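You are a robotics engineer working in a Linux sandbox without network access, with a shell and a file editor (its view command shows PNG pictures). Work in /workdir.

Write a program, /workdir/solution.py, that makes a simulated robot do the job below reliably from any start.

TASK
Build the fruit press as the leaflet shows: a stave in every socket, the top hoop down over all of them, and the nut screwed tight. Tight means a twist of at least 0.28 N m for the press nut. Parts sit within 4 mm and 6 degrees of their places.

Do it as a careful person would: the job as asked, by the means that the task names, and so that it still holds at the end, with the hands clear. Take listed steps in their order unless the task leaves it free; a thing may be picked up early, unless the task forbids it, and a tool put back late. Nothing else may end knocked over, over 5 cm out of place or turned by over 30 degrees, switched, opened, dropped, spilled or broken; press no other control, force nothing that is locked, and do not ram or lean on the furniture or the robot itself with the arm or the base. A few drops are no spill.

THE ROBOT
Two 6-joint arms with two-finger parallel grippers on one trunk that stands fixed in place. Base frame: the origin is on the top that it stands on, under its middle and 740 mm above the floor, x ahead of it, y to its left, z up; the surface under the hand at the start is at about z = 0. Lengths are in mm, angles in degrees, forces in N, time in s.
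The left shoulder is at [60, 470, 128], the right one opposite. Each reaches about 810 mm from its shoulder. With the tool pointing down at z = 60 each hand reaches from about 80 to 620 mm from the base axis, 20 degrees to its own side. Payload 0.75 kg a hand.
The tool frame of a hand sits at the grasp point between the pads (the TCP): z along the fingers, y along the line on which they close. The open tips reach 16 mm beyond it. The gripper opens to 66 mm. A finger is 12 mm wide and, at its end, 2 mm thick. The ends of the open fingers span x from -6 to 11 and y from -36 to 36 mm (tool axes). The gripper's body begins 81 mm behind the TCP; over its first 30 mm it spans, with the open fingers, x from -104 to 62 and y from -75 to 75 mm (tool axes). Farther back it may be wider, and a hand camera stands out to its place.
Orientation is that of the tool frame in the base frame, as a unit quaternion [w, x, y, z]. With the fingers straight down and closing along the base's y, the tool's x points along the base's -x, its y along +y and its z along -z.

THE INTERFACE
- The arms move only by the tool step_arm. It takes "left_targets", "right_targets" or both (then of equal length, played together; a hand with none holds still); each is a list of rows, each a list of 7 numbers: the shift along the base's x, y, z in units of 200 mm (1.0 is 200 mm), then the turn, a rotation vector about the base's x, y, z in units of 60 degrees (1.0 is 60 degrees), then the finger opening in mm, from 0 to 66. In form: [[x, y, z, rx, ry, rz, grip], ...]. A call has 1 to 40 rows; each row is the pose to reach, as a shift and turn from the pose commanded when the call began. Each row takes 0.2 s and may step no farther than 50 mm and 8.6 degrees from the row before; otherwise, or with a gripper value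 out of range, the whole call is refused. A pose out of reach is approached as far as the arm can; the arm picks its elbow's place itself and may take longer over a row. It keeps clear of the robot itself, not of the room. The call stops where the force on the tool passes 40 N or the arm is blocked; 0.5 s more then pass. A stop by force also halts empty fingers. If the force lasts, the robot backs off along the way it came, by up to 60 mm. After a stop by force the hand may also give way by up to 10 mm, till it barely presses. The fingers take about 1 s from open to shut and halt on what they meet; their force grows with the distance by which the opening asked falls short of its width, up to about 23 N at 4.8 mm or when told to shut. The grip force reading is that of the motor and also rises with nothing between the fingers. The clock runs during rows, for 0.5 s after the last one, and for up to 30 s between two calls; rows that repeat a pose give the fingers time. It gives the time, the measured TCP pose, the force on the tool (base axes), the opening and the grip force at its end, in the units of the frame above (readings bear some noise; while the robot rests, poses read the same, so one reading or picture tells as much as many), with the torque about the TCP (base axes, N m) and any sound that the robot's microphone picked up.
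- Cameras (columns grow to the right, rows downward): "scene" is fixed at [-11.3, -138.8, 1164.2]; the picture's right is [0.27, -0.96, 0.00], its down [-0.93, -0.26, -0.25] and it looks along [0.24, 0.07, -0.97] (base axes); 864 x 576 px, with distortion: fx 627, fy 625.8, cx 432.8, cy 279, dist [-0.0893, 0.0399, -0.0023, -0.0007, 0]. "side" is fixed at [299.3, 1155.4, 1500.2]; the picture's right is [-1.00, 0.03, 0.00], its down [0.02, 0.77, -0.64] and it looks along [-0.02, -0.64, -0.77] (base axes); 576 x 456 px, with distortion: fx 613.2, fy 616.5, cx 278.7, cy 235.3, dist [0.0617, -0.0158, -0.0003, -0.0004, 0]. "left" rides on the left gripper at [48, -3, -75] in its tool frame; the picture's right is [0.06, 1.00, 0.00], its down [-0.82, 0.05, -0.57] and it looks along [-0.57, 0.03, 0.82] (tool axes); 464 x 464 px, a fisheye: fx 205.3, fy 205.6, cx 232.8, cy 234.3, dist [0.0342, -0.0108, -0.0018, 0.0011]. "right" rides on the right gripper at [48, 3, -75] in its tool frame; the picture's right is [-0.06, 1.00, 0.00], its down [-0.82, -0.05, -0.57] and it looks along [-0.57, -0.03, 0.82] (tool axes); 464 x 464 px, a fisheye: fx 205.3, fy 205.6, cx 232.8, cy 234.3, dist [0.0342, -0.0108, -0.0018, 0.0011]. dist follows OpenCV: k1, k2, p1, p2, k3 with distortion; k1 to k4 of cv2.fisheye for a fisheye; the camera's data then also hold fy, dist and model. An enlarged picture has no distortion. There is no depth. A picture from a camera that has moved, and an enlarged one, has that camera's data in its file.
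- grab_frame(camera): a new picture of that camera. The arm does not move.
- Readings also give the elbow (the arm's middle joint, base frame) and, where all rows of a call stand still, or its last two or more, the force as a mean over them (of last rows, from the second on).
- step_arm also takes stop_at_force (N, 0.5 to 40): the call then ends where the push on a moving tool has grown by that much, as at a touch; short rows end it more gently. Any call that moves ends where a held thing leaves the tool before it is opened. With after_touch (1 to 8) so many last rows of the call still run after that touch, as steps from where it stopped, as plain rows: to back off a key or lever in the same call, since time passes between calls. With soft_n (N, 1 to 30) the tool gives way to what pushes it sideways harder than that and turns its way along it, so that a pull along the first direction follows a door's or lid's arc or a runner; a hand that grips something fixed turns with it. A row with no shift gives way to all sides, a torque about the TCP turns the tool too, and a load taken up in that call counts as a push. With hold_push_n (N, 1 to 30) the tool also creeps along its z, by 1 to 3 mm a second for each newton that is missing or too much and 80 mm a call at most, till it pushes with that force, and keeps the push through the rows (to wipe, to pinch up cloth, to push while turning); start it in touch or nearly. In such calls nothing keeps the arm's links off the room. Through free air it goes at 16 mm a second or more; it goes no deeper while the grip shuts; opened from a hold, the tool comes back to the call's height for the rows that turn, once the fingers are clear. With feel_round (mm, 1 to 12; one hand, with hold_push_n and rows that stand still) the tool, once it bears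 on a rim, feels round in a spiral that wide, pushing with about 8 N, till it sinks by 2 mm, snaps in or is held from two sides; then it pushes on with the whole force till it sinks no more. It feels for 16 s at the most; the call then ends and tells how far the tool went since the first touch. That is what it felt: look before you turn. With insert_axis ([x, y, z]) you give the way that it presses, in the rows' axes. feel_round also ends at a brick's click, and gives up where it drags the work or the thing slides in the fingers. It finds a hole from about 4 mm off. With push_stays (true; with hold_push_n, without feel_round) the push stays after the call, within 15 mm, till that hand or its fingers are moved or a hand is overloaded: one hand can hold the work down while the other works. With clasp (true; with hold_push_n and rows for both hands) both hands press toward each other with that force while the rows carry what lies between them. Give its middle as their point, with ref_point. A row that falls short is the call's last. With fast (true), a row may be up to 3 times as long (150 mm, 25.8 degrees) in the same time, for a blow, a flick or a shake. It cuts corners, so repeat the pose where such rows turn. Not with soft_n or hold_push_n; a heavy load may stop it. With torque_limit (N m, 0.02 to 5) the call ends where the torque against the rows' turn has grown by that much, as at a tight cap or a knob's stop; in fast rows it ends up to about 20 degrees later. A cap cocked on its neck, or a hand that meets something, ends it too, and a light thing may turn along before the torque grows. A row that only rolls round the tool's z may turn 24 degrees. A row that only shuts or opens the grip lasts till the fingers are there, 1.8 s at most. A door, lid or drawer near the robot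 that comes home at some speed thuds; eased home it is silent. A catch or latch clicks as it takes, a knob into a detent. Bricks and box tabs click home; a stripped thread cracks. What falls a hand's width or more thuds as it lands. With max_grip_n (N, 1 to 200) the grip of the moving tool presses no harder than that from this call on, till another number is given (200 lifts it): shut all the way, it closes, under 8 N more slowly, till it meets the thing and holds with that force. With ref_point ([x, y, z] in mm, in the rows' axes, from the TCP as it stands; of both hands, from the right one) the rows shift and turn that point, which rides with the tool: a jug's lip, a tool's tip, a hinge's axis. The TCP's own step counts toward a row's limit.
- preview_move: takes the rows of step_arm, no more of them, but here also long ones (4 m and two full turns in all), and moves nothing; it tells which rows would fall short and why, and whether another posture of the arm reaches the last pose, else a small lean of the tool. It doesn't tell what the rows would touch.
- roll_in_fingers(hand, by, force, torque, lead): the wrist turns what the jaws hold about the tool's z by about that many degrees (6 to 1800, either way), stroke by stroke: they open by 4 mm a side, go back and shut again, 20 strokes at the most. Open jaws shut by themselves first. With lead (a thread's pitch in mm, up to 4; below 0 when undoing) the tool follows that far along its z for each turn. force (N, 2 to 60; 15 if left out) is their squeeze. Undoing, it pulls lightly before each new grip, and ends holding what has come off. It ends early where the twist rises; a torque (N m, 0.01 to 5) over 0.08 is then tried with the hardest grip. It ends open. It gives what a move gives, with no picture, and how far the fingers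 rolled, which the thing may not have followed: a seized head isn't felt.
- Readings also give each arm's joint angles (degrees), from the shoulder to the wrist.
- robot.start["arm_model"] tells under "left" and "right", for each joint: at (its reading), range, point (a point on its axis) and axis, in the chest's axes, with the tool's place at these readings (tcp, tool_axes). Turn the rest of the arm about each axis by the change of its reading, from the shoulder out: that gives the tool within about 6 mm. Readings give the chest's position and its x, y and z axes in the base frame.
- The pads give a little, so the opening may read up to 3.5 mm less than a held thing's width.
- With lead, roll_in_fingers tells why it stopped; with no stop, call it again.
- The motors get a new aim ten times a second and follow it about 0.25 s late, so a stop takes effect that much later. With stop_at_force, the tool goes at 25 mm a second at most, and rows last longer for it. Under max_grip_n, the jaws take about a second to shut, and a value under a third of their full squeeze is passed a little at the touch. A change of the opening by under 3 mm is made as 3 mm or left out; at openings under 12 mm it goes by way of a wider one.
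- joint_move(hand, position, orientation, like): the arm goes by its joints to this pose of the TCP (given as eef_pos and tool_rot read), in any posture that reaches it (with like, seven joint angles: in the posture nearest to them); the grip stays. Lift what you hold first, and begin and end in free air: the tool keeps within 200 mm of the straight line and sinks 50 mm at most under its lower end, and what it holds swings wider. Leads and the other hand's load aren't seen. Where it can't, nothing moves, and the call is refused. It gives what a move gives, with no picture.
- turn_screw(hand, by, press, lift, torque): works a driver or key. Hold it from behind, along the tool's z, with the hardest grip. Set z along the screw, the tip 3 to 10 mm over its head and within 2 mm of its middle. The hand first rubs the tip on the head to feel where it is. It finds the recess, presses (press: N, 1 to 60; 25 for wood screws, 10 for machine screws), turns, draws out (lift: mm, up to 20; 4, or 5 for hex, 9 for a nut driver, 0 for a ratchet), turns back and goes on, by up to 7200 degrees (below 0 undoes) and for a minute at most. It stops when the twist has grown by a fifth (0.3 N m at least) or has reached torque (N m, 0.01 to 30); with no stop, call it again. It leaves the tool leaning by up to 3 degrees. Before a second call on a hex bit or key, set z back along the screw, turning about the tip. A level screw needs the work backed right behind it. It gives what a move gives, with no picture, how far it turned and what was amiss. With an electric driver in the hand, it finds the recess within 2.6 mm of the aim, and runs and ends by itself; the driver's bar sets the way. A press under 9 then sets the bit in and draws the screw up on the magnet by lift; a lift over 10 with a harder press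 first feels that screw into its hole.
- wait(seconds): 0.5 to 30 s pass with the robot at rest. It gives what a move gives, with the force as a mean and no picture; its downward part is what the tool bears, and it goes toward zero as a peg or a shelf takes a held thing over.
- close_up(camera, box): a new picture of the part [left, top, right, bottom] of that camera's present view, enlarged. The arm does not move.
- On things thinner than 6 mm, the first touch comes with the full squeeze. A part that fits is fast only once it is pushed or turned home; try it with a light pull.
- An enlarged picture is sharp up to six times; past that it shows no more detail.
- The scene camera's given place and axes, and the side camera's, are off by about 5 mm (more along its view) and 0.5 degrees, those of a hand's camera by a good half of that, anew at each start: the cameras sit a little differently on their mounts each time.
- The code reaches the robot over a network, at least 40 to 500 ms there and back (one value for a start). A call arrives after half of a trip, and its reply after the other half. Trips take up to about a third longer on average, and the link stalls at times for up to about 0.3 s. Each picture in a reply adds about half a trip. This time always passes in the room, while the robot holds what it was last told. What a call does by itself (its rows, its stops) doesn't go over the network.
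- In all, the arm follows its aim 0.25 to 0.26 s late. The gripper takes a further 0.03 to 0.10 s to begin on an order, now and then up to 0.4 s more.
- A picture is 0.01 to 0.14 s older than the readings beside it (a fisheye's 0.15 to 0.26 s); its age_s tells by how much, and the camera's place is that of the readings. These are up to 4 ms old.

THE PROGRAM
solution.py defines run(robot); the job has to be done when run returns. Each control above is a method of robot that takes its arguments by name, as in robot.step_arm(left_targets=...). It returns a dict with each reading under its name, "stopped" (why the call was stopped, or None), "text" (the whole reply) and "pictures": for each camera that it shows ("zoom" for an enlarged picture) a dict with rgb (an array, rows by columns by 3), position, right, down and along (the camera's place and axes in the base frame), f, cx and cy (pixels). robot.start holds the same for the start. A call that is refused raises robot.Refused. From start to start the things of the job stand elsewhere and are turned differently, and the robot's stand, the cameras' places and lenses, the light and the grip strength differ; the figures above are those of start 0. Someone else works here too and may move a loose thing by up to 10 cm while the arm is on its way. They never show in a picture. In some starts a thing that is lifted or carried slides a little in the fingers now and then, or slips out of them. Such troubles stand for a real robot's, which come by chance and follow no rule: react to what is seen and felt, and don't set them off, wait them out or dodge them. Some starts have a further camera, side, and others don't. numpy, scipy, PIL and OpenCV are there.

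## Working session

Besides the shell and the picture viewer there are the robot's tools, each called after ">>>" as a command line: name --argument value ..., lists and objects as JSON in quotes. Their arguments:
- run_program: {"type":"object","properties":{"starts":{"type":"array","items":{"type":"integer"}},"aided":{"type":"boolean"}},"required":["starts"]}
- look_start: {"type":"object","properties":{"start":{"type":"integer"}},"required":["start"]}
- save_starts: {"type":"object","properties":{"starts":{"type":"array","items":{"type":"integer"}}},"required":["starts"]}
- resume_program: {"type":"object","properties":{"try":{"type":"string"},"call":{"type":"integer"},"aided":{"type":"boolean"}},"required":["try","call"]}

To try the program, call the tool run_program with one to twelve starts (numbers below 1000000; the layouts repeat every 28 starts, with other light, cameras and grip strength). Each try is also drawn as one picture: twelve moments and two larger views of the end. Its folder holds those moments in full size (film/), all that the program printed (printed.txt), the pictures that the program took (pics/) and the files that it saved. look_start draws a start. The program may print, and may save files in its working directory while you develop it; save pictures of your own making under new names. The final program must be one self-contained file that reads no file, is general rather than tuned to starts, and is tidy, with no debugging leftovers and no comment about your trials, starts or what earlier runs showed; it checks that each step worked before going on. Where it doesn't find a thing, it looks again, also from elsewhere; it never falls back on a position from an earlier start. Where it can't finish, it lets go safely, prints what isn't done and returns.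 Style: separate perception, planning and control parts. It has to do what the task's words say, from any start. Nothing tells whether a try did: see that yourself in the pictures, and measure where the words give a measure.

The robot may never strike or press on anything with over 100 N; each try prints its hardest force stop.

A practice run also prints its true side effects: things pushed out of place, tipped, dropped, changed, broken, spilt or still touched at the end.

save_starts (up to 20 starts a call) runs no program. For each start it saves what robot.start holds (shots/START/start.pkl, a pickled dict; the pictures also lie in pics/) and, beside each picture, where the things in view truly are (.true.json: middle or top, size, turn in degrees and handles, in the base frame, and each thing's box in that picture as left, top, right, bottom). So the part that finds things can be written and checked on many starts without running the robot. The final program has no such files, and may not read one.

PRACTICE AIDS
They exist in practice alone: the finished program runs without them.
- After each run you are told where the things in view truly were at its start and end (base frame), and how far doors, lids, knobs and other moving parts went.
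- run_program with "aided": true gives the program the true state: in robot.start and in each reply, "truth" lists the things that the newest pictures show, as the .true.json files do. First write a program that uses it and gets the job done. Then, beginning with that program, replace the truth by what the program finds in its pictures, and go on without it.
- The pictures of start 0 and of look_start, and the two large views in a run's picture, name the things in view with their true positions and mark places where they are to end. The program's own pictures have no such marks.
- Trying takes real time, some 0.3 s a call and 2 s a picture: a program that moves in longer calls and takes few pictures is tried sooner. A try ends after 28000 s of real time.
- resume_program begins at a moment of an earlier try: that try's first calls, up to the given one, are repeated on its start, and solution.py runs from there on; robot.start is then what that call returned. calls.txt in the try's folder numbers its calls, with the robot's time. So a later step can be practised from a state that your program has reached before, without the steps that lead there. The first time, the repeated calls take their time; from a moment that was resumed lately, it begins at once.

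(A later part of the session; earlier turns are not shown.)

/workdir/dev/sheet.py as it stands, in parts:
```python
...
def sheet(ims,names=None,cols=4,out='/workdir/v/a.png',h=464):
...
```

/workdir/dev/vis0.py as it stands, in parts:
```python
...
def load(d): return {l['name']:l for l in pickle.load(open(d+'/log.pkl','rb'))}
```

```bash
cd /workdir; cat src/42_search.py src/50_planning.py src/60_control.py
```

```text
BINS = 8


def edge_fields(image):
    """For each of a few directions of an edge's normal, how near each pixel is to such an edge."""
    image = cv2.GaussianBlur(image, (0, 0), 0.6)
    dx, dy = cv2.Sobel(image, -1, 1, 0) / 8, cv2.Sobel(image, -1, 0, 1) / 8
    brightness = cv2.blur(image.mean(2), (7, 7))
    ways = [(float(np.cos(a)), float(np.sin(a))) for a in np.arange(BINS) * np.pi / BINS]
    strengths = [contrast(dx * x + dy * y, brightness) for x, y in ways]
    strongest = np.max(strengths, axis=0)
    fields = []
    for (x, y), strength in zip(np.round(ways).astype(int), strengths):
        across = np.zeros((3, 3), np.uint8)
        across[1, 1] = across[1 + y, 1 + x] = across[1 - y, 1 - x] = 1
        crest = (strength >= cv2.dilate(strength, across)) & (strength > 0.94 * strongest)
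        marks = (np.clip((strength - 0.012) / 0.06, 0, 1) * crest).astype(np.float32)
        fields.append(cv2.GaussianBlur(cv2.dilate(marks, np.ones((3, 3))), (0, 0), 0.9))
    return np.array(fields)


def direction_bins(normals):
    return np.round(np.arctan2(normals[..., 1], normals[..., 0]) / np.pi * BINS).astype(int) % BINS


def agreement(view, shrink, points, normals):
    """Mean nearness to an edge of the shrunk picture, for each row of points."""
    level = max(0, round(2 * np.log2(shrink)))
    size = np.round(view.size / 2 ** (level / 2)).astype(int)
    if level not in view.fields:
        view.fields[level] = edge_fields(cv2.resize(view.image, size, interpolation=cv2.INTER_AREA))
    pixels = view.pixels(points)
    x, y = np.moveaxis(((pixels + 0.5) * size / view.size).astype(int).clip(0, size - 1), -1, 0)
    return np.where(view.shows(pixels, 0), view.fields[level][direction_bins(normals), y, x], 0.25).mean(-1)


def thinned(array, count):
    return array[np.linspace(0, len(array) - 1, min(count, len(array))).astype(int)]


def home_in(view, shape, start, spread, others=(), pivot=None):
    """The pose within about twice the spread (three turns, three shifts) whose edges agree best."""
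    rng = np.random.default_rng(0)
    pivot = start[:3, 3] if pivot is None else pivot
    edges, _, normals = visible_edges(view, shape, start, others)
    if len(edges) < 12:
        return start, 0.0
    points, normals = carry(start, thinned(edges[:, 0], 160)) - pivot, thinned(normals, 160)
    middle = points.mean(0) + pivot
    lever = np.radians(norm(points).mean())
    spread, scale = np.asarray(spread, float), view.scale_at(middle)
    steps = np.r_[np.zeros((1, 6)), rng.normal(size=(2500, 6)) * spread]
    blur = max(spread[3:].max() / 3, 1.5 / scale)
    while True:
        for _ in range(2):
            turns = Rotation.from_rotvec(steps[:, :3], degrees=True).as_matrix()
            moved = points @ turns.transpose(0, 2, 1) + (pivot + steps[:, 3:])[:, None]
            scores = agreement(view, blur * scale / 1.5, moved, normals)
            order = np.argsort(0.004 * ((steps / spread) ** 2).sum(1) - scores)[:40]
            best, score = steps[order[0]], scores[order[0]]
            jitter = rng.normal(size=(40, 16, 6)) * np.minimum(spread / 2, 0.5 * blur / np.r_[[lever] * 3, 1, 1, 1])
            jitter[:, :, 3:] += rng.normal(size=(40, 16, 1)) * np.minimum(spread[3:] / 2, 1.5 * blur) * unit(middle - view.eye)
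            jitter[:, 0] = 0
            steps = (steps[order][:, None] + jitter).reshape(-1, 6)
        if blur * scale < 3.2:
            return nudged(start, best, pivot), score
        blur /= 2


def measure(view, shape, start, spread, others=(), pivot=None):
    """Finds the shape near the start pose and fits it closely."""
    near, _ = home_in(view, shape, start, spread, others, pivot)
    return fit_shape(view, shape, near, spread, 4, others, pivot, expected=start)


def table_grid(x_range, y_range, step):
    x, y = np.meshgrid(np.arange(*x_range, step), np.arange(*y_range, step))
    return np.stack([x, y, 0.0 * x], -1)


def table_colour(view):
    """The usual colour of the table top in this picture."""
    pixels = view.pixels(table_grid((0, 600), (-600, 600), 12))
    colours = view.sample(pixels[view.shows(pixels)])
    warmth = np.log((colours[:, 0] + 6) / (colours[:, 2] + 6))
    colours = colours[warmth <= np.median(warmth)]
    return np.median(colours[colours.sum(1) >= np.percentile(colours.sum(1), 30)], axis=0)


def likeness(colours, table, ranges):
    """From 0 to 1: how well colours fall into ranges of warmth, greenness and lightness."""
    red, green, blue = np.moveaxis(np.log((colours + 6) / (table + 6)), -1, 0)
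    features = red - blue, green - (red + blue) / 2, (red + green + blue) / 3
    outside = sum((np.maximum(np.maximum(low - value, value - high), 0) / slack) ** 2
                  for value, (low, high), slack in zip(features, ranges, (0.12, 0.04, 0.2)))
    return np.exp(-0.5 * outside)


def colour_match(view, kind, T):
    points = carry(T, kind.faces)
    pixels = view.pixels(points)
    seen = view.shows(pixels) & ~view.hidden(points)
    return float(likeness(view.sample(pixels[seen]), view.table, kind.colour).mean()) if seen.any() else 0.0


def sweep(view, kind, x_range, y_range, count=4):
    """The likeliest poses of a thing that stands on the table within these ranges.

    The picture is laid flat at the heights of the thing's upper edges and faces,
    where trying every place is a matter of shifting it.
    """
    edges = kind.shape.edges[np.abs(kind.shape.edges[:, 1, 2]) < 0.1]
    for eye in circle(400, 1000, 4):
        edges = edges[~kind.shape.hides(edges[:, 0], eye, -0.25)]
    edges = thinned(edges, 80)
    size = norm(edges[:, 0, :2]).max()
    step = float(np.clip(size / 25, 2.0, 8))
    rim = int(size / step) + 2
    grid = table_grid(*[(low - rim * step, high + rim * step) for low, high in (x_range, y_range)], step)
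    rows, columns = np.array(grid.shape[:2]) - 2 * rim
    smooth = cv2.GaussianBlur(view.image, (0, 0), 0.35 * step * view.scale_at(grid.mean((0, 1))))

    @functools.cache
    def flat(level):
        pixels = view.pixels(grid + UP * 10 * level)
        return view.sample(pixels, smooth), view.shows(pixels)

    @functools.cache
    def fields(level):
        return np.where(flat(level)[1], edge_fields(flat(level)[0]), np.float32(0.25))

    @functools.cache
    def colour(level):
        return np.where(flat(level)[1], likeness(flat(level)[0], view.table, kind.colour), 0.3).astype(np.float32)

    def gathered(points, layer):
        total = np.zeros((rows, columns), np.float32)
        for i, (x, y, level) in enumerate(np.round(points / (step, step, 10)).astype(int)):
            total += layer(i, level)[rim + y:rim + y + rows, rim + x:rim + x + columns]
        return total / len(points)

    best, yaws = np.zeros((2, rows, columns), np.float32)
    for yaw in np.arange(0, kind.period or 1, np.degrees(2.5 * step / size)):
        R = about_z(yaw)
        bins = direction_bins(np.cross(edges[:, 1] @ R.T, UP))
        scores = (gathered(edges[:, 0] @ R.T, lambda i, level: fields(level)[bins[i]])
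                  * np.sqrt(gathered(kind.faces @ R.T, lambda i, level: colour(level))))
        yaws[scores > best] = yaw
        best = np.maximum(best, scores)
    peaks = []
    for _ in range(count):
        row, column = np.unravel_index(best.argmax(), best.shape)
        if best[row, column] > 0.12:
            peaks.append(upright(*grid[rim + row, rim + column], yaws[row, column]))
        cv2.circle(best, (int(column), int(row)), rim // 2, 0, -1)
    return peaks


def find_all(view, kind, x_range, y_range, others=()):
    """Poses at which the picture shows such a thing on the table, with a score each, the surest first."""
    found = []
    for T in sweep(view, kind, x_range, y_range):
        fit = measure(view, kind.shape, T, (0.4, 0.4, 3, 3, 3, 3), others)
        found.append((fit.support * np.sqrt(colour_match(view, kind, fit.pose)), fit.pose))
    return sorted(found, key=lambda pair: -pair[0])
# =============================================================================
# Planning: what stands where, and which grasps and ways are free
# =============================================================================

def skin(solid, spacing):
    """Points spread over a solid's surface."""
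    if isinstance(solid, Tube):
        levels = np.linspace(solid.bottom, solid.top, int((solid.top - solid.bottom) / spacing) + 2)
        return np.concatenate([circle(radius, z, int(6.3 * radius / spacing) + 6)
                               for radius in (solid.inner, solid.outer) if radius for z in levels])
    points = []
    for triangle in solid.corners[ConvexHull(solid.corners).simplices]:
        n = int(norm(triangle - np.roll(triangle, 1, 0)).max() / spacing) + 1
        points.append(np.array([(i, j, n - i - j) for i in range(n + 1) for j in range(n + 1 - i)]) / n @ triangle)
    points = np.concatenate(points)
    return points[np.unique(np.round(points / (0.6 * spacing)), axis=0, return_index=True)[1]]


HAND_BODY = Shape(box((-17, 17), (-76, 76), (-99, -76)), box((-34, 36), (-26, 26), (-135, -85)),
                  box((-22, 22), (-26, 26), (-215, -135)), box((25, 67), (-11, 11), (-92, -69)),
                  Hull([(x, y, z) for y in (-23, 23) for x, z in ((-53, -114), (-98, -92), (-109, -115), (-65, -137), (-34, -125))]))
BODY_SKIN = np.concatenate([skin(solid, 11) for solid in HAND_BODY.solids])
FINGER_SKIN = np.concatenate([skin(solid, 4.5) for solid in finger_shape(1).solids])


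def hand_skin(opening):
    return np.r_[FINGER_SKIN + np.outer(np.sign(FINGER_SKIN[:, 1]), (0, (opening - 1) / 2, 0)), BODY_SKIN]


def limb(a, b, radius):
    """A rod from a to b, as a (shape, pose) pair."""
    z = unit(b - a)
    x = unit(np.cross(z, (0.31, 0.9, 0.3)))
    return Shape(Tube(0, radius, -0.6 * radius, norm(b - a) + 0.6 * radius)), pose(a, np.stack([x, np.cross(z, x), z], 1))


def arm_solids(linkage, q):
    elbow, wrist, tool = linkage.frames(q)
    return [limb(linkage.shoulder, elbow, 55), limb(elbow, wrist, 50), (HAND_BODY, tool), (finger_shape(66), tool)]


def fixtures(shoulders):
    """The table, the camera mast and the feet of the arms."""
    mast = Shape(Tube(0, 49, 0, 55), Hull([(x - 0.2 * z, y, z) for x in (-30, 30) for y in (-27, 27) for z in (0, 700)]))
    foot = Shape(Tube(0, 110, 0, 20), Tube(0, 70, 0, 140), box((-210, 0), (-55, 55), (0, 75)))
    return [(mast, np.eye(4))] + [(foot, upright(*shoulder[:2])) for shoulder in shoulders]


def clearance(points, obstacles):
    """How far the points stay from the table and from the (shape, pose) pairs, up to 40 mm."""
    least = min(40.0, points[:, 2].min())
    for shape, T in obstacles:
        middle, radius = shape.bounds
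        near = points[norm(points - carry(T, middle)) < radius + max(least, 0)]
        if len(near):
            least = min(least, shape.gap(carry(inverse(T), near)).min())
    return least


def grasp(point, across, tilt):
    """The tool's pose in a part's frame.

    The pads meet at the point and close along the direction across.  With a
    positive tilt the hand leans back to its camera's side.
    """
    R = about_z(across - 90) @ about_y(-tilt) @ FINGERS_DOWN
    return pose(np.asarray(point, float) - R @ PAD, R)


PAD = np.array([3.4, 0.0, 11.0])
# =============================================================================
# Control
# =============================================================================

class Arm:
    """One arm: its readings, its commanded posture and the play between the two.

    Friction lets each joint rest anywhere in a band round its command.  The
    band's middle and half width are tracked, and every move commands the joint
    beyond its goal by just that much.
    """

    SAG = np.array([0.0, 0.9, 0.4, 0.0, 0.0, 0.0])
    PLAY = np.array([0.35, 1.0, 0.8, 0.6, 0.7, 0.5])
    STILL = np.array([0.015, 0.02, 0.03, 0.05, 0.05, 0.2])

    def __init__(self, robot, hand):
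        self.robot, self.hand = robot, hand
        start = robot.start
        self.linkage = Linkage(np.add(start["arm_model"][hand]["point"][1], start["chest position"]))
        self.read(start)
        given = inverse(self.reading) @ View(start["pictures"][hand]).camera
        self.calibration = Calibration(self.linkage, given)
        self.command = self.linkage.joints(self.reading)
        self.opening = 66.0
        self.band = np.stack([self.SAG, self.PLAY], 1)
        self.doubt = np.tile(np.diag([0.5, 0.2]) ** 2, (6, 1, 1))
        self.stopped = None

    def read(self, reply):
        w, x, y, z = reply[self.hand + "_tool_rot"]
        self.reading = pose(reply[self.hand + "_eef_pos"], Rotation.from_quat([x, y, z, w]).as_matrix())
        q = np.array(reply[self.hand + "_joint angles"], float)[[0, 1, 3, 4, 5, 6]]
        q *= [-1, 1, 1, -1, 1, -1] if self.hand == "left" else 1
        weights = np.r_[[1 / 0.06] * 3, [1 / 0.08] * 3]
        misfit = step_between(self.linkage.tool(q), self.reading, self.reading[:3, 3])
        rows = np.r_[self.linkage.jacobian(q) * weights[:, None], np.eye(6) / 0.04]
        self.q = q + np.linalg.lstsq(rows, np.r_[misfit * weights, np.zeros(6)], rcond=None)[0]
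        self.width = reply[self.hand + "_grip_width"]
        self.force = np.array(reply[self.hand + "_contact_force"])
        self.torque = np.array(reply[self.hand + "_ft_torque"])
        self.reply = reply

    @property
    def tool(self):
        return self.calibration.tool(self.q)

    def send(self, commands, openings=None, **options):
        """Plays joint commands as rows, put in between where they are too far apart."""
        openings = [self.opening] * len(commands) if openings is None else openings
        rows, last = [], self.command
        for q, opening in zip(commands, openings):
            rows += [(between, opening) for between in self.linkage.rows_between(last, q)]
            last = q
        self.stopped = None
        while rows and not self.stopped:
            origin = self.linkage.tool(self.command)
            targets = []
            for q, opening in rows[:40]:
                step = step_between(origin, self.linkage.tool(q), origin[:3, 3])
                targets.append([*map(float, step[3:] / 200), *map(float, step[:3] / 60), float(opening)])
            reply = self.robot.step_arm(**{self.hand + "_targets": targets}, **options)
            self.read(reply)
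            self.command, self.opening = rows[len(targets) - 1]
            rows = rows[40:]
            self.stopped = reply["stopped"] or ("out of reach" if "out of reach" in reply["text"] else None)
            if self.stopped:
                self.command = self.q - self.band[:, 0]
                self.doubt[:, 0, 0] += 0.5 ** 2
        return not self.stopped

    def follow(self, path, free=True, rest=1, **options):
        """Moves through postures.  In free air the outcome corrects the friction bands."""
        commands, command, last = [], self.command, self.q
        way = np.zeros(6)
        for q in path:
            moves = np.abs(q - last) > self.STILL
            way = np.where(moves, np.sign(q - last), way)
            last = np.where(moves, q, last)
            command = np.where(moves, q - self.band[:, 0] + way * self.band[:, 1], command)
            command = np.clip(command, JOINT_LOW + [2, 2, 12, 2, 2, 2], JOINT_HIGH - 2)
            commands.append(command)
        before = self.q
        arrived = self.send(commands + commands[-1:] * rest, **options)
        if arrived and free:
            self.learn(way, np.abs(self.q - before).max())
        return arrived

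    def learn(self, way, travel):
        self.doubt += np.diag([0.02 + 0.01 * min(travel, 30), 0.01 + 0.003 * min(travel, 30)]) ** 2
        for j in np.flatnonzero(way):
            sight = np.array([1.0, -way[j]])
            gain = self.doubt[j] @ sight / (sight @ self.doubt[j] @ sight + 0.04 ** 2)
            self.band[j] += gain * (self.q[j] - self.command[j] - sight @ self.band[j])
            self.doubt[j] -= np.outer(gain, sight @ self.doubt[j])
        self.band[:, 1] = np.clip(self.band[:, 1], 0.2 * self.PLAY, 2.2 * self.PLAY)

    def swing(self, goal):
        """Goes to a posture with all joints moving evenly."""
        A, B = self.linkage.tool(self.q), self.linkage.tool(goal)
        count = int(max(norm(B[:3, 3] - A[:3, 3]) / 35, norm(turn_of(B @ inverse(A))) / 6.5)) + 1
        shares = np.r_[np.arange(1, count + 1) / (count + 0.4), 1.0]
        return self.follow([self.q + (goal - self.q) * share for share in shares])

    def slide(self, T, pace=12.0, **options):
        """Moves the tool along a straight line, pace mm a row."""
        start = self.tool
        step = step_between(start, T, start[:3, 3])
        count = int(max(norm(step[3:]) / pace, norm(step[:3]) / 5)) + 1
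        path = [self.calibration.joints(blend(start, T, (i + 1) / count)) for i in range(count)]
        if any(q is None for q in path):
            raise Setback("a pose is out of reach")
        return self.follow(path, **options)

    def grip(self, opening, **options):
        return self.send([self.command] * 2, [opening] * 2, **options)


class Setback(Exception):
    """A step did not work out."""
```

```bash
cd /workdir; cat dev/helpers.py dev/build.py dev/t2.py dev/tfind.py dev/reach.py dev/vis0.py dev/servo_fit.py dev/fitgeo.py dev/sheet.py dev/plot.py; ls runs runs/009_start0 shots/0 shots/0/pics
```

```text
import pickle
np.set_printoptions(precision=2,suppress=True,linewidth=200)
LOG=[]
def snap(robot,cam,name,box=None,arms=()):
    r=robot.close_up(camera=cam,box=box) if box else robot.grab_frame(camera=cam)
    p=r['pictures']['zoom' if box else cam]
    LOG.append(dict(name=name,cam=cam,pic=p,arms={a.hand:(a.q,a.width,a.calibration.given_mount) for a in arms})); return p
def boxat(p,X,w,h=None):
    w=np.array([w,h or w]); v=View(p); u=np.clip(v.pixels(X),w,v.size-w); return [int(u[0]-w[0]),int(u[1]-w[1]),int(u[0]+w[0]),int(u[1]+w[1])]
def ori(A,p,tilt=0,roll=0):
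    return pose(p,about_z(heading(np.array(p)-A.linkage.shoulder))@about_y(-tilt)@about_z(roll)@FINGERS_DOWN)
import glob,sys
files=sorted(glob.glob('/workdir/src/*.py'))
txt='\n\n'.join(open(f).read() for f in files)
open('/workdir/dev/lib.py','w').write(txt)
for f in sys.argv[1:]: txt+='\n\n'+open(f).read()
open('/workdir/solution.py','w').write(txt)
compile(txt,'solution.py','exec')
def run(robot):
    L=Arm(robot,'left'); R=Arm(robot,'right'); S=robot.start['pictures']; arms=(L,R)
    D=[]
    def rec(A,tag): D.append((tag,A.reply['clock'],A.command.copy(),A.q.copy(),A.force.copy(),A.torque.copy()))
    def wait(A,s): A.read(robot.wait(seconds=s)); rec(A,'wait')
    def jm(A,T):
        x,y,z,w=Rotation.from_matrix(T[:3,:3]).as_quat()
        r=robot.joint_move(hand=A.hand,position=[float(v) for v in T[:3,3]],orientation=[float(w),float(x),float(y),float(z)],like=A.reply[A.hand+'_joint angles']); A.read(r); A.command=A.linkage.joints(T); print(r['text'][:200].replace('\n',' | '),A.q-A.command)
    rec(L,'start'); wait(L,1); wait(L,5)
    jm(L,ori(L,[330,300,300],10)); rec(L,'jm'); wait(L,.5); wait(L,1); wait(L,2)
    rng=np.random.default_rng(1)
    for i in range(26):
        while True:
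            a=np.radians(rng.uniform(-65,10)); r=rng.uniform(250,600)
            T=ori(L,[60+r*np.cos(a),470+r*np.sin(a),rng.uniform(225,280)],rng.uniform(5,40),rng.uniform(-100,100)); q=L.linkage.joints(T)
            if q is not None and (q>JOINT_LOW+[5,5,15,5,5,5]).all() and (q<JOINT_HIGH-5).all() and q[4]>25: break
        q[3]+=rng.uniform(-15,15)
        L.send([q,q]); rec(L,'big'); wait(L,.5)
        if i%5==0: wait(L,1); wait(L,2); wait(L,4)
        for k in range(2):
            L.send([L.command+rng.choice([-1,1],6)*[1.5,2.8,1.5,1.5,1.5,1.5]]*2); rec(L,'mid')
    q=L.linkage.joints(ori(L,[330,60,260],20,30)); L.send([q,q]); rec(L,'big'); wait(L,1)
    for i in range(70):
        st=rng.normal(0,1,6)*[.2,.8,.35,.3,.3,.3]-.15*(L.command-q)
        L.send([L.command+st]*1); rec(L,'small')
        if i%7==0: wait(L,.5)
    pickle.dump(D,open('servo.pkl','wb'))
    cam=View(S['scene']).eye; p=np.array([400,170,380.]); d=unit(p-cam); z=unit(np.cross(d,UP)); z*=-np.sign(z[1])
    for k,(roll,g) in enumerate([(0,66),(90,66),(90,12)]):
        x=np.cross(d,z); Rm=np.stack([x,d,z],1)@about_z(roll)
        if abs(L.linkage.joints(pose(p,Rm))[5])>150: Rm=Rm@about_z(180)
        T=pose(p+60*z,Rm); q=L.linkage.joints(T); print(q); L.swing(q); L.grip(g); L.grip(g); L.slide(L.calibration.tool(q)); L.slide(L.calibration.tool(q))
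        snap(robot,'scene','S%d'%k,boxat(S['scene'],p-20*z,108,72),arms)
    pickle.dump(LOG,open('log.pkl','wb'))
from fitgeo import *; import pickle,json,glob,time
KS=[PRESS,LEAFLET,RACK,STRAINER,LOWER_HOOP,TOP_HOOP,PLATE,BLOCK,WASHER,NUT]
ims=[];N=[]; OUT={}
for s in map(int,sys.argv[1:]):
    st=pickle.load(open('/workdir/shots/%d/start.pkl'%s,'rb')); v=View(st['pictures']['scene']); tr=json.load(open(glob.glob('/workdir/shots/%d/pics/*scene*.true.json'%s)[0]))['things']
    items=[]; t0=time.time(); line='%2d'%s
    for k in KS:
        f=find_all(v,k,(-100,760),(-720,720)); n=2 if k in(RACK,BLOCK) else 1; OUT[s,k.name]=f
        g=[]
        for sc,T in f:
            if all(norm(T[:2,3]-U[:2,3])>(55 if k is RACK else 20) for _,U in g): g.append((sc,T))
        items+=[(k.shape,T) for sc,T in g[:n]]
        tt=[t for t in tr if t['name']==k.name]; bad=tt and any(min(norm(np.array(t['centre'][:2])-T[:2,3]) for t in tt)>30 for sc,T in g[:n])
        line+=' %s:%s%s'%(k.name.split()[-1][:4],'/'.join('%d'%(sc*100) for sc,T in g[:n+1]),'!' if bad else '')
    print(line,'%.0fs'%(time.time()-t0)); ims.append(overlay(v,items,1)); N.append(s)
pickle.dump((ims,N,OUT),open('/tmp/find_%s.pkl'%sys.argv[1],'wb'))
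from fitgeo import *; import pickle,json,glob
OUT={**pickle.load(open('/tmp/find_0.pkl','rb'))[2],**pickle.load(open('/tmp/find_14.pkl','rb'))[2]}
LK={'L':Linkage([60,470,128]),'R':Linkage([60,-470,128])}
TILTS=[-40,-30,-20,-10,0,10,20,30,40,50]; H=hand_skin(18); print(len(H))
def ok(lk,T,tilt,obs,lift):
    for flip in(0,180):
        G=T@grasp((0,0,99),flip,tilt)
        if min(joint_room(lk,lk.joints(shifted(G,UP*z))) for z in(0,lift))>3 and clearance(carry(G,H),obs)>2: return True
    return False
for s in range(28):
    tr=json.load(open(glob.glob('/workdir/shots/%d/pics/*scene*.true.json'%s)[0]))['things']
    P=OUT[s,'press'][0][1]; P=upright(*P[:2,3]); ST=[upright(*t['centre'][:2],6,t['yaw']) for t in tr if t['name']=='oak stave']
    SO=[P@upright(0,0,FLOOR,36*k)@upright(58,0) for k in range(10)]
    line='%2d (%d,%4d)'%(s,*P[:2,3]); F={}
    for h,lk in LK.items():
        F[h,'so']=[{t for t in TILTS if ok(lk,T,t,[(PRESS.shape,P)]+[(STAVE.shape,U) for U in SO if U is not T],45)} for T in SO]
        F[h,'st']=[{t for t in TILTS if ok(lk,T,t,[(PRESS.shape,P)]+[(STAVE.shape,U) for U in ST if U is not T]+fixtures([]),40)} for T in ST]
        f=lambda S:' '.join('.' if not x else str(min(x,key=lambda t:abs(t)+(t<0))//10) for x in S)
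        line+='  %s so[%s] st[%s]'%(h,f(F[h,'so']),f(F[h,'st']))
    print(line)
import numpy as np, cv2, pickle
from scipy.spatial.transform import Rotation as Rot
from scipy.optimize import least_squares
class View:
    def __init__(s,p):
        s.rgb=p['rgb']; M=np.array([p['right'],p['down'],p['along']],float); u,_,vt=np.linalg.svd(M); s.R=u@vt
        s.C=np.array(p['position'],float); s.f=np.array([p['f'],p.get('fy',p['f'])]); s.c=np.array([p['cx'],p['cy']]); s.model=p.get('model'); s.dist=p.get('dist')
    def pix(s,c):
        if s.model=='fisheye':
            r=np.hypot(c[...,0],c[...,1])+1e-9; t=np.arctan2(r,c[...,2]); k=s.dist; t2=t*t
            xy=c[...,:2]*(t*(1+t2*(k[0]+t2*(k[1]+t2*(k[2]+t2*k[3]))))/r)[...,None]
        else:
            xy=c[...,:2]/np.maximum(c[...,2:],1e-3)
            if s.model=='radial':
                k1,k2,p1,p2,k3=s.dist; x,y=xy[...,0],xy[...,1]; r2=x*x+y*y; g=1+r2*(k1+r2*(k2+r2*k3))
                xy=np.stack([x*g+2*p1*x*y+p2*(r2+2*x*x),y*g+p1*(r2+2*y*y)+2*p2*x*y],-1)
        return xy*s.f+s.c
    def proj(s,X): return s.pix((np.asarray(X,float)-s.C)@s.R.T)
    def ray(s,u):
        xy=(np.asarray(u,float)-s.c)/s.f; assert s.model is None
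        d=np.concatenate([xy,np.ones(xy.shape[:-1]+(1,))],-1)@s.R; return d/np.linalg.norm(d,axis=-1,keepdims=True)
    def onz(s,u,z):
        d=s.ray(u); return s.C+d*((z-s.C[2])/d[...,2])[...,None]
def tri(vs,us):
    A=np.zeros((3,3));b=np.zeros(3)
    for v,u in zip(vs,us):
        d=v.ray(u);P=np.eye(3)-np.outer(d,d);A+=P;b+=P@v.C
    return np.linalg.solve(A,b)
def load(d): return {l['name']:l for l in pickle.load(open(d+'/log.pkl','rb'))}
import sys; sys.path.insert(0,'/workdir/dev')
import pickle,numpy as np; from plot import plot
from lib import *
np.set_printoptions(precision=2,suppress=True,linewidth=200)
D=pickle.load(open('/workdir/runs/009_start0/servo.pkl','rb'))
lk=Linkage([60,470,128.1])
R=[]
for a,b in zip(D,D[1:]):
    if b[0] in('big','mid'): R.append((b[3],b[3]-b[2],np.sign(b[3]-a[3]),np.abs(b[3]-a[3]),b[0]=='big'))
q,e,s,m,big=[np.array(x) for x in zip(*R)]
def loads(q):
    up,fo=np.sin(np.radians([q[1]+11.3,q[1]+q[2]])); el,wr,T=lk.frames(q); J=lk.jacobian(q,T[:3,3]-100*T[:3,2])
    return up,fo,-J[5]/ (np.pi/180*100)
LD=[loads(x) for x in q]; up=np.array([l[0] for l in LD]); fo=np.array([l[1] for l in LD]); H=np.array([l[2] for l in LD])
P=[]
for j in range(6):
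    g=H[:,j]; k=(m[:,j]>.5)
    A=np.stack([g*0+1,g,-s[:,j],-s[:,j]*np.abs(g)],1)
    if j==2: A=np.c_[A,s[:,1]]
    x=np.linalg.lstsq(A[k],e[k,j],rcond=None)[0]; r=(e[:,j]-A@x)
    print(j,x,'rms big %.2f mid %.2f'%(r[k&big].std(),r[k&~big].std()))
    gg=g if j else q[:,0]
    P.append([(gg[k&(s[:,j]>0)],e[k&(s[:,j]>0),j],(255,0,0),'dot'),(gg[k&(s[:,j]<0)],e[k&(s[:,j]<0),j],(0,0,255),'dot')])
plot(P,W=500,H=300,cols=3)
import sys; sys.path.insert(0,'/workdir/dev')
import lib; from lib import *; from vis0 import load; from sheet import sheet
np.set_printoptions(precision=2,suppress=True,linewidth=200)
def overlay(view,items,scale=2,gamma=1.0,others=()):
    im=(255*(view.image/255)**gamma).astype(np.uint8); im=cv2.resize(im,None,fx=scale,fy=scale,interpolation=cv2.INTER_CUBIC)
    for shape,T in items:
        _,px,_=visible_edges(view,shape,T,others)
        for p in px: cv2.circle(im,tuple(int(round(c*16)) for c in (p+.5)*scale-.5),16,(0,255,0),-1,cv2.LINE_AA,4)
    return im
def onz(v,px,z):
    d=v.camera[:3,:3]@v.rays(px); return v.eye+d*(z-v.eye[2])/d[2]
def fitparams(make,p0,views,poses,free,reaches=(12,8,5,3,2,2),common=False,psig=3.0):
    p=dict(p0)
    for reach in reaches:
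        sh=make(**p); A=[];b=[];W=[]; n=len(free)+6*len(views)
        for k,(v,T) in enumerate(zip(views,poses)):
            eye=carry(inverse(T),v.eye); E=sh.edges_from(eye); ed,px,nr=visible_edges(v,sh,T)
            idx=[int(np.argmin(norm(E[:,0]-e[0]))) for e in ed]
            pl,st=edge_peaks(v,px,nr,ed[:,2].any(1),reach)
            best=(np.sqrt(st)*np.exp(-.5*(pl/(.7*reach))**2)).argmax(1); r=np.arange(len(ed)); m=pl[r,best]; s=st[r,best]
            J=np.zeros((len(ed),n))
            for i,f in enumerate(free):
                for d in (1e-3,-1e-3):
                    E2=make(**{**p,f:p[f]+d}).edges_from(eye)
                    if len(E2)==len(E): break
                J[:,i]=((v.pixels(carry(T,E2[idx,0]))-px)*nr).sum(1)/d
            for i in range(6): J[:,len(free)+6*k+i]=((v.pixels(carry(nudged(T,np.eye(6)[i]*1e-3,T[:3,3]),ed[:,0]))-px)*nr).sum(1)*1e3
            A.append(J); b.append(m); W.append(np.minimum(s/.08,1))
        A,b,W=map(np.concatenate,(A,b,W)); x=np.zeros(n)
        pr=np.diag(np.r_[[1/psig**2]*len(free),np.tile([.3,.3,.1,.01,.01,.01],len(views))])
        for it in range(6):
            w=W/(1+((b-A@x)/(reach*.4))**2)**2; H=A.T@(A*w[:,None])+pr; x=np.linalg.solve(H,A.T@(w*b))
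        for i,f in enumerate(free): p[f]+=x[i]
        poses=[nudged(T,x[len(free)+6*k:][:6],T[:3,3]) for k,T in enumerate(poses)]
    print({k:round(float(v),2) for k,v in p.items()},'sd',np.sqrt(np.diag(np.linalg.inv(H)))[:len(free)]*.4,'agree %.2f'%((np.abs(b-A@x)<1)&(W>.3)).mean())
    for T in poses: print('   ',T[:3,3],turn_of(T))
    return p,poses
import sys,pickle,numpy as np,cv2
def sheet(ims,names=None,cols=4,out='/workdir/v/a.png',h=464):
    ims=[cv2.resize(m,(int(m.shape[1]*h/m.shape[0]),h),interpolation=cv2.INTER_AREA if m.shape[0]>h else cv2.INTER_CUBIC) for m in ims]
    w=max(m.shape[1] for m in ims); cols=min(cols,len(ims)); rows=(len(ims)+cols-1)//cols
    W=np.zeros((rows*h,cols*w,3),np.uint8)
    for i,m in enumerate(ims):
        m=np.ascontiguousarray(m)
        if names: cv2.putText(m,str(names[i]),(4,16),0,.55,(255,0,255),2)
        W[i//cols*h:i//cols*h+h,i%cols*w:i%cols*w+m.shape[1]]=m
    cv2.imwrite(out,W[...,::-1])
if __name__=='__main__':
    L=pickle.load(open(sys.argv[1]+'/log.pkl','rb')); D={l['name']:l for l in L}; n=sys.argv[4:]
    sheet([D[k]['pic']['rgb'] for k in n],n,cols=int(sys.argv[2]),h=int(sys.argv[3]))
import numpy as np,cv2
def plot(series,out='/workdir/v/a.png',W=1500,H=220,cols=1):
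    """series: list of panels, each a list of (x,y,colour,'line'|'dot')"""
    ims=[]
    for P in series:
        im=np.full((H,W,3),255,np.uint8); X=np.concatenate([np.asarray(p[0],float) for p in P]); Y=np.concatenate([np.asarray(p[1],float) for p in P])
        x0,x1,y0,y1=X.min(),X.max(),Y.min(),Y.max(); f=lambda x,y:(int(45+(x-x0)/(x1-x0+1e-9)*(W-55)),int(H-15-(y-y0)/(y1-y0+1e-9)*(H-25)))
        for t in np.linspace(y0,y1,5): cv2.line(im,f(x0,t),f(x1,t),(225,225,225)); cv2.putText(im,'%.2f'%t,(0,f(x0,t)[1]+4),0,.38,(0,0,0))
        for t in np.linspace(x0,x1,5): cv2.putText(im,'%.1f'%t,(f(t,y0)[0]-15,H-2),0,.38,(0,0,0))
        for x,y,c,k in P:
            pts=[f(a,b) for a,b in zip(x,y)]
            if k=='line': cv2.polylines(im,[np.array(pts)],False,c,1,cv2.LINE_AA)
            for p in pts: cv2.circle(im,p,2,c,-1)
        ims.append(im)
    while len(ims)%cols: ims.append(ims[0]*0+255)
    cv2.imwrite(out,np.vstack([np.hstack(ims[i:i+cols]) for i in range(0,len(ims),cols)]))
runs:
003_start0
004_start0
005_start0
006_start0
006_start1
007_start0
008_start0
009_start0

runs/009_start0:
calls.txt
film
film.png
log.pkl
pics
printed.txt
servo.pkl
solution.py

shots/0:
pics
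start.pkl

shots/0/pics:
000_left.json
000_left.png
000_left.true.json
000_right.json
000_right.png
000_right.true.json
000_scene.json
000_scene.png
000_scene.true.json
000_side.json
000_side.png
000_side.true.json
```

View /workdir/start0/pics/000_scene.png

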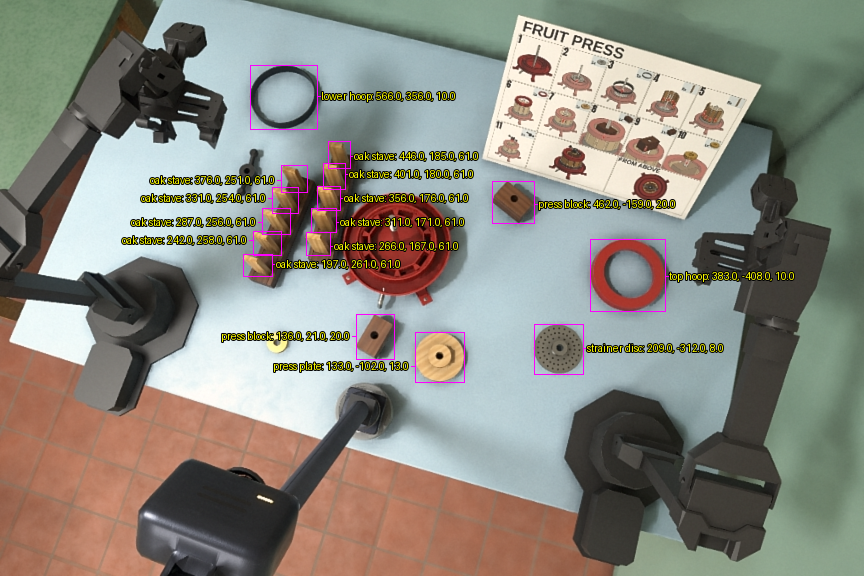

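```bash
cd /workdir; ls v pics | head -60; python3 - <<'E'
import pickle,glob
for d in sorted(glob.glob('runs/*/log.pkl')):
    L=pickle.load(open(d,'rb')); print(d,[l['name'] for l in L])
E
cat shots/0/pics/000_scene.true.json | head -c 1500
```

```text
pics:

v:
a.png
b.png
c.png
runs/005_start0/log.pkl ['base_scene', 'grip_a', 'grip_b', 'base_side', 'L0', 'L0z', 'L0zz', 'L1', 'L1z', 'L1zz', 'L2', 'L2z', 'L2zz', 'L3', 'L3z', 'L3zz', 'L4', 'L4z', 'L4zz', 'R5', 'R5z', 'R5zz', 'R6', 'R6z', 'R6zz', 'R7', 'R7z', 'R7zz']
runs/006_start0/log.pkl ['scene', 'base_scene', 'l0', 'l1', 'l2', 'l3', 'l4', 'l5', 'l6', 'l7', 'l8', 'l9', 'l10', 'l11', 'l12', 'l13', 'l14', 'l15', 'r0', 'r1', 'r2', 'r3', 'r4', 'r5', 'r6', 'r7', 'r8', 'r9', 'r10', 'r11', 'r12', 'r13', 'r14', 'r15']
runs/006_start1/log.pkl ['scene', 'base_scene', 'l0', 'l1', 'l2', 'l3', 'l4', 'l5', 'l6', 'l7', 'l8', 'l9', 'l10', 'l11', 'l12', 'l13', 'l14', 'l15', 'r0', 'r1', 'r2', 'r3', 'r4', 'r5', 'r6', 'r7', 'r8', 'r9', 'r10', 'r11', 'r12', 'r13', 'r14', 'r15']
runs/007_start0/log.pkl ['fl66', 'fl40', 'fl15', 'Fl15', 'fl0', 'fr66', 'fr40', 'fr15', 'Fr15', 'fr0', 'nut0', 'nut0z', 'nut1', 'nut1z', 'washer0', 'washer0z', 'washer1', 'washer1z', 'lower0', 'lower0z', 'lower1', 'lower1z', 'stave0', 'stave0z', 'stave1', 'stave1z', 'strainer0', 'strainer0z', 'strainer1', 'strainer1z', 'top0', 'top0z', 'top1', 'top1z', 'plate0', 'plate0z', 'plate1', 'plate1z', 'block0', 'block0z', 'block1', 'block1z', 'G0', 'G0z', 'G1', 'G1z']
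runs/009_start0/log.pkl ['S0', 'S1', 'S2']
{"time_s": 0.0, "things": [{"name": "strainer disc", "centre": [209.0, -312.0, 8.0], "size": [92.0, 92.0, 15.0], "yaw": 72.0, "tilt": 0, "foot_top_z": [0.0, 15.0], "box": [534, 324, 583, 374]}, {"name": "lower hoop", "centre": [566.0, 356.0, 10.0], "size": [137.0, 137.0, 20.0], "yaw": -77.0, "tilt": 0, "foot_top_z": [0.0, 20.0], "box": [250, 65, 317, 129]}, {"name": "top hoop", "centre": [383.0, -408.0, 10.0], "size": [140.0, 140.0, 19.0], "yaw": 129.0, "tilt": 0, "foot_top_z": [0.0, 19.0], "box": [590, 239, 665, 311]}, {"name": "oak stave", "centre": [266.0, 167.0, 61.0], "size": [10.0, 28.0, 110.0], "yaw": 6.0, "tilt": 0, "foot_top_z": [6.0, 116.0], "box": [306, 232, 330, 255]}, {"name": "oak stave", "centre": [311.0, 171.0, 61.0], "size": [10.0, 28.0, 110.0], "yaw": 6.0, "tilt": 0, "foot_top_z": [6.0, 116.0], "box": [311, 208, 336, 232]}, {"name": "oak stave", "centre": [356.0, 176.0, 61.0], "size": [10.0, 28.0, 110.0], "yaw": 6.0, "tilt": 0, "foot_top_z": [6.0, 116.0], "box": [317, 186, 340, 210]}, {"name": "oak stave", "centre": [401.0, 180.0, 61.0], "size": [10.0, 28.0, 110.0], "yaw": 6.0, "tilt": 0, "foot_top_z": [6.0, 116.0], "box": [323, 163, 345, 189]}, {"name": "oak stave", "centre": [446.0, 185.0, 61.0], "size": [10.0, 28.0, 110.0], "yaw": 6.0, "tilt": 0, "foot_top_z": [6.0, 116.0], "box": [328, 141, 350, 168]}, {"name": "oak stave", "centre": [197.0, 261.0, 61.0], "size": [10.0, 28.0, 110.0], "yaw": -3.0, "tilt": 0, "foot_top_z": [6.0, 116.0], "box": [243, 254, 2
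```

```bash
cd /workdir; python3 dev/sheet.py runs/005_start0 4 400 L0 L0z L1 L1z L2 L2z L3 L3z; ls runs/003_start0/pics runs/004_start0/pics | head -40; cat runs/009_start0/printed.txt | head -20; cat runs/009_start0/calls.txt | head -12 | cut -c1-300
```

```text
runs/003_start0/pics:
000_left.json
000_left.png
000_right.json
000_right.png
000_scene.json
000_scene.png
000_side.json
000_side.png
001_zoom.json
001_zoom.png
002_zoom.json
002_zoom.png
003_zoom.json
003_zoom.png
004_zoom.json
004_zoom.png
005_zoom.json
005_zoom.png
006_zoom.json
006_zoom.png
008_zoom.json
008_zoom.png
009_zoom.json
009_zoom.png
010_zoom.json
010_zoom.png
011_zoom.json
011_zoom.png
012_zoom.json
012_zoom.png
014_zoom.json
014_zoom.png

runs/004_start0/pics:
000_left.json
000_left.png
000_right.json
000_right.png
000_scene.json
clock: 9.2 | left_eef_pos: [333.5, 299.2, 290.2] | left_tool_rot: [0.066, 0.271, 0.96, -0.019] | left_contact_force: [11.6, -6.6, 8.2] | left_ft_torque: [0.21, 0.33, 0.02] | left_grip_width: 66.1 | left_grasp_for [ 0.2   1.73 -0.03  0.02  0.48 -0.49]
[ -36.31   -7.05  107.27 -120.44   19.58   65.21]
[ -36.31   -7.05  107.27 -120.44   19.58  155.21]
[ -36.31   -7.05  107.27 -120.44   19.58  155.21]
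1 1.8 s wait
2 7.7 s wait
3 9.2 s joint_move
4 10.7 s wait
5 12.6 s wait
6 15.7 s wait
7 18.2 s step_arm
8 19.8 s wait
9 21.8 s wait
10 24.8 s wait
11 29.7 s wait
12 31.1 s step_arm
```

View /workdir/v/a.png

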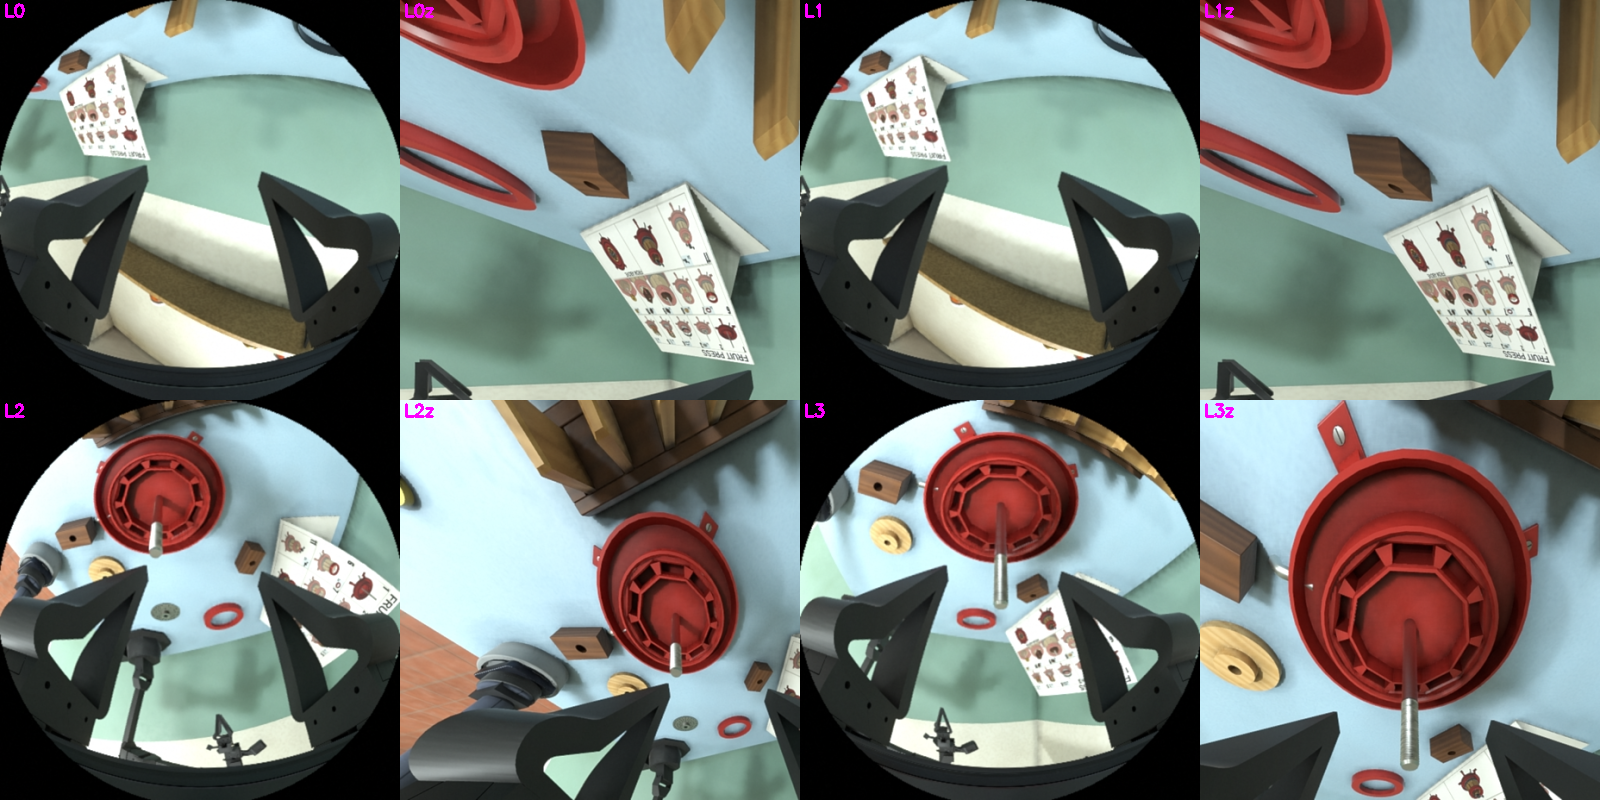

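```bash
cd /workdir; python3 - <<'E'
import cv2,glob,sys
sys.path.insert(0,'dev')
from sheet import sheet
fs=sorted(glob.glob('runs/003_start0/pics/*zoom.png')); print(fs)
sheet([cv2.imread(f)[...,::-1] for f in fs[:6]],[f[-12:] for f in fs[:6]],cols=3,h=360)
E
```

```text
['runs/003_start0/pics/001_zoom.png', 'runs/003_start0/pics/002_zoom.png', 'runs/003_start0/pics/003_zoom.png', 'runs/003_start0/pics/004_zoom.png', 'runs/003_start0/pics/005_zoom.png', 'runs/003_start0/pics/006_zoom.png', 'runs/003_start0/pics/008_zoom.png', 'runs/003_start0/pics/009_zoom.png', 'runs/003_start0/pics/010_zoom.png', 'runs/003_start0/pics/011_zoom.png', 'runs/003_start0/pics/012_zoom.png', 'runs/003_start0/pics/014_zoom.png']
```

View /workdir/v/a.png

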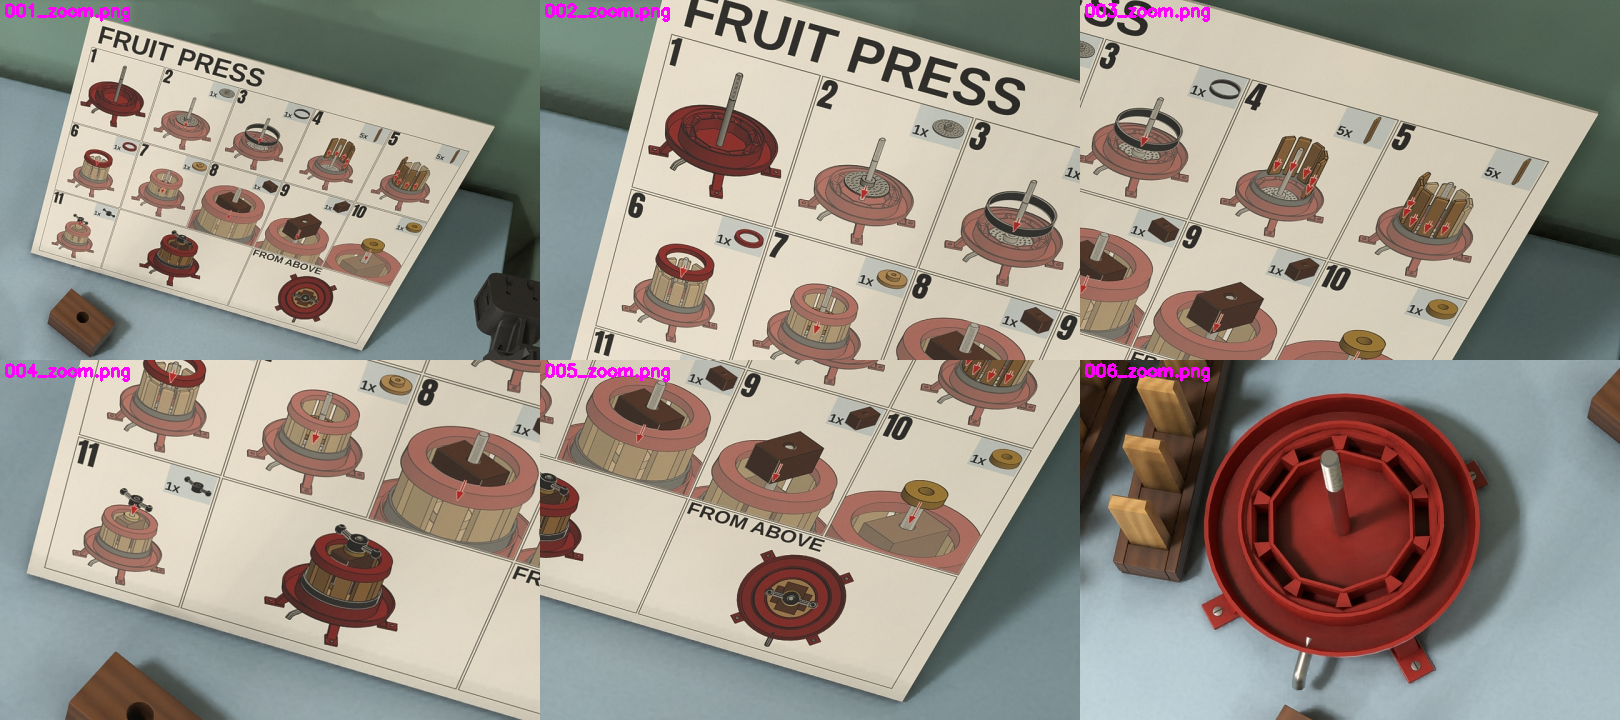

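```bash
cd /workdir; python3 - <<'E'
import cv2,glob,sys
sys.path.insert(0,'dev')
from sheet import sheet
a=cv2.imread('runs/003_start0/pics/005_zoom.png')[...,::-1]; b=cv2.imread('runs/003_start0/pics/004_zoom.png')[...,::-1]
sheet([a[10:250,30:290],a[70:310,230:490],a[260:470,290:510],b[240:470,400:660]],None,cols=4,h=400)
E
ls runs/004_start0/pics | grep png | tr '\n' ' '; sed -n 1,60p runs/004_start0/solution.py | cut -c1-200 | grep -n close_up
```

```text
000_left.png 000_right.png 000_scene.png 000_side.png 005_left.png 006_zoom.png 007_zoom.png 17:    t=time.time(); r=robot.close_up(camera='left',box=[130,60,330,260]); show(r,t)
18:    t=time.time(); r=robot.close_up(camera='left',box=[30,30,430,430]); show(r,t)
```

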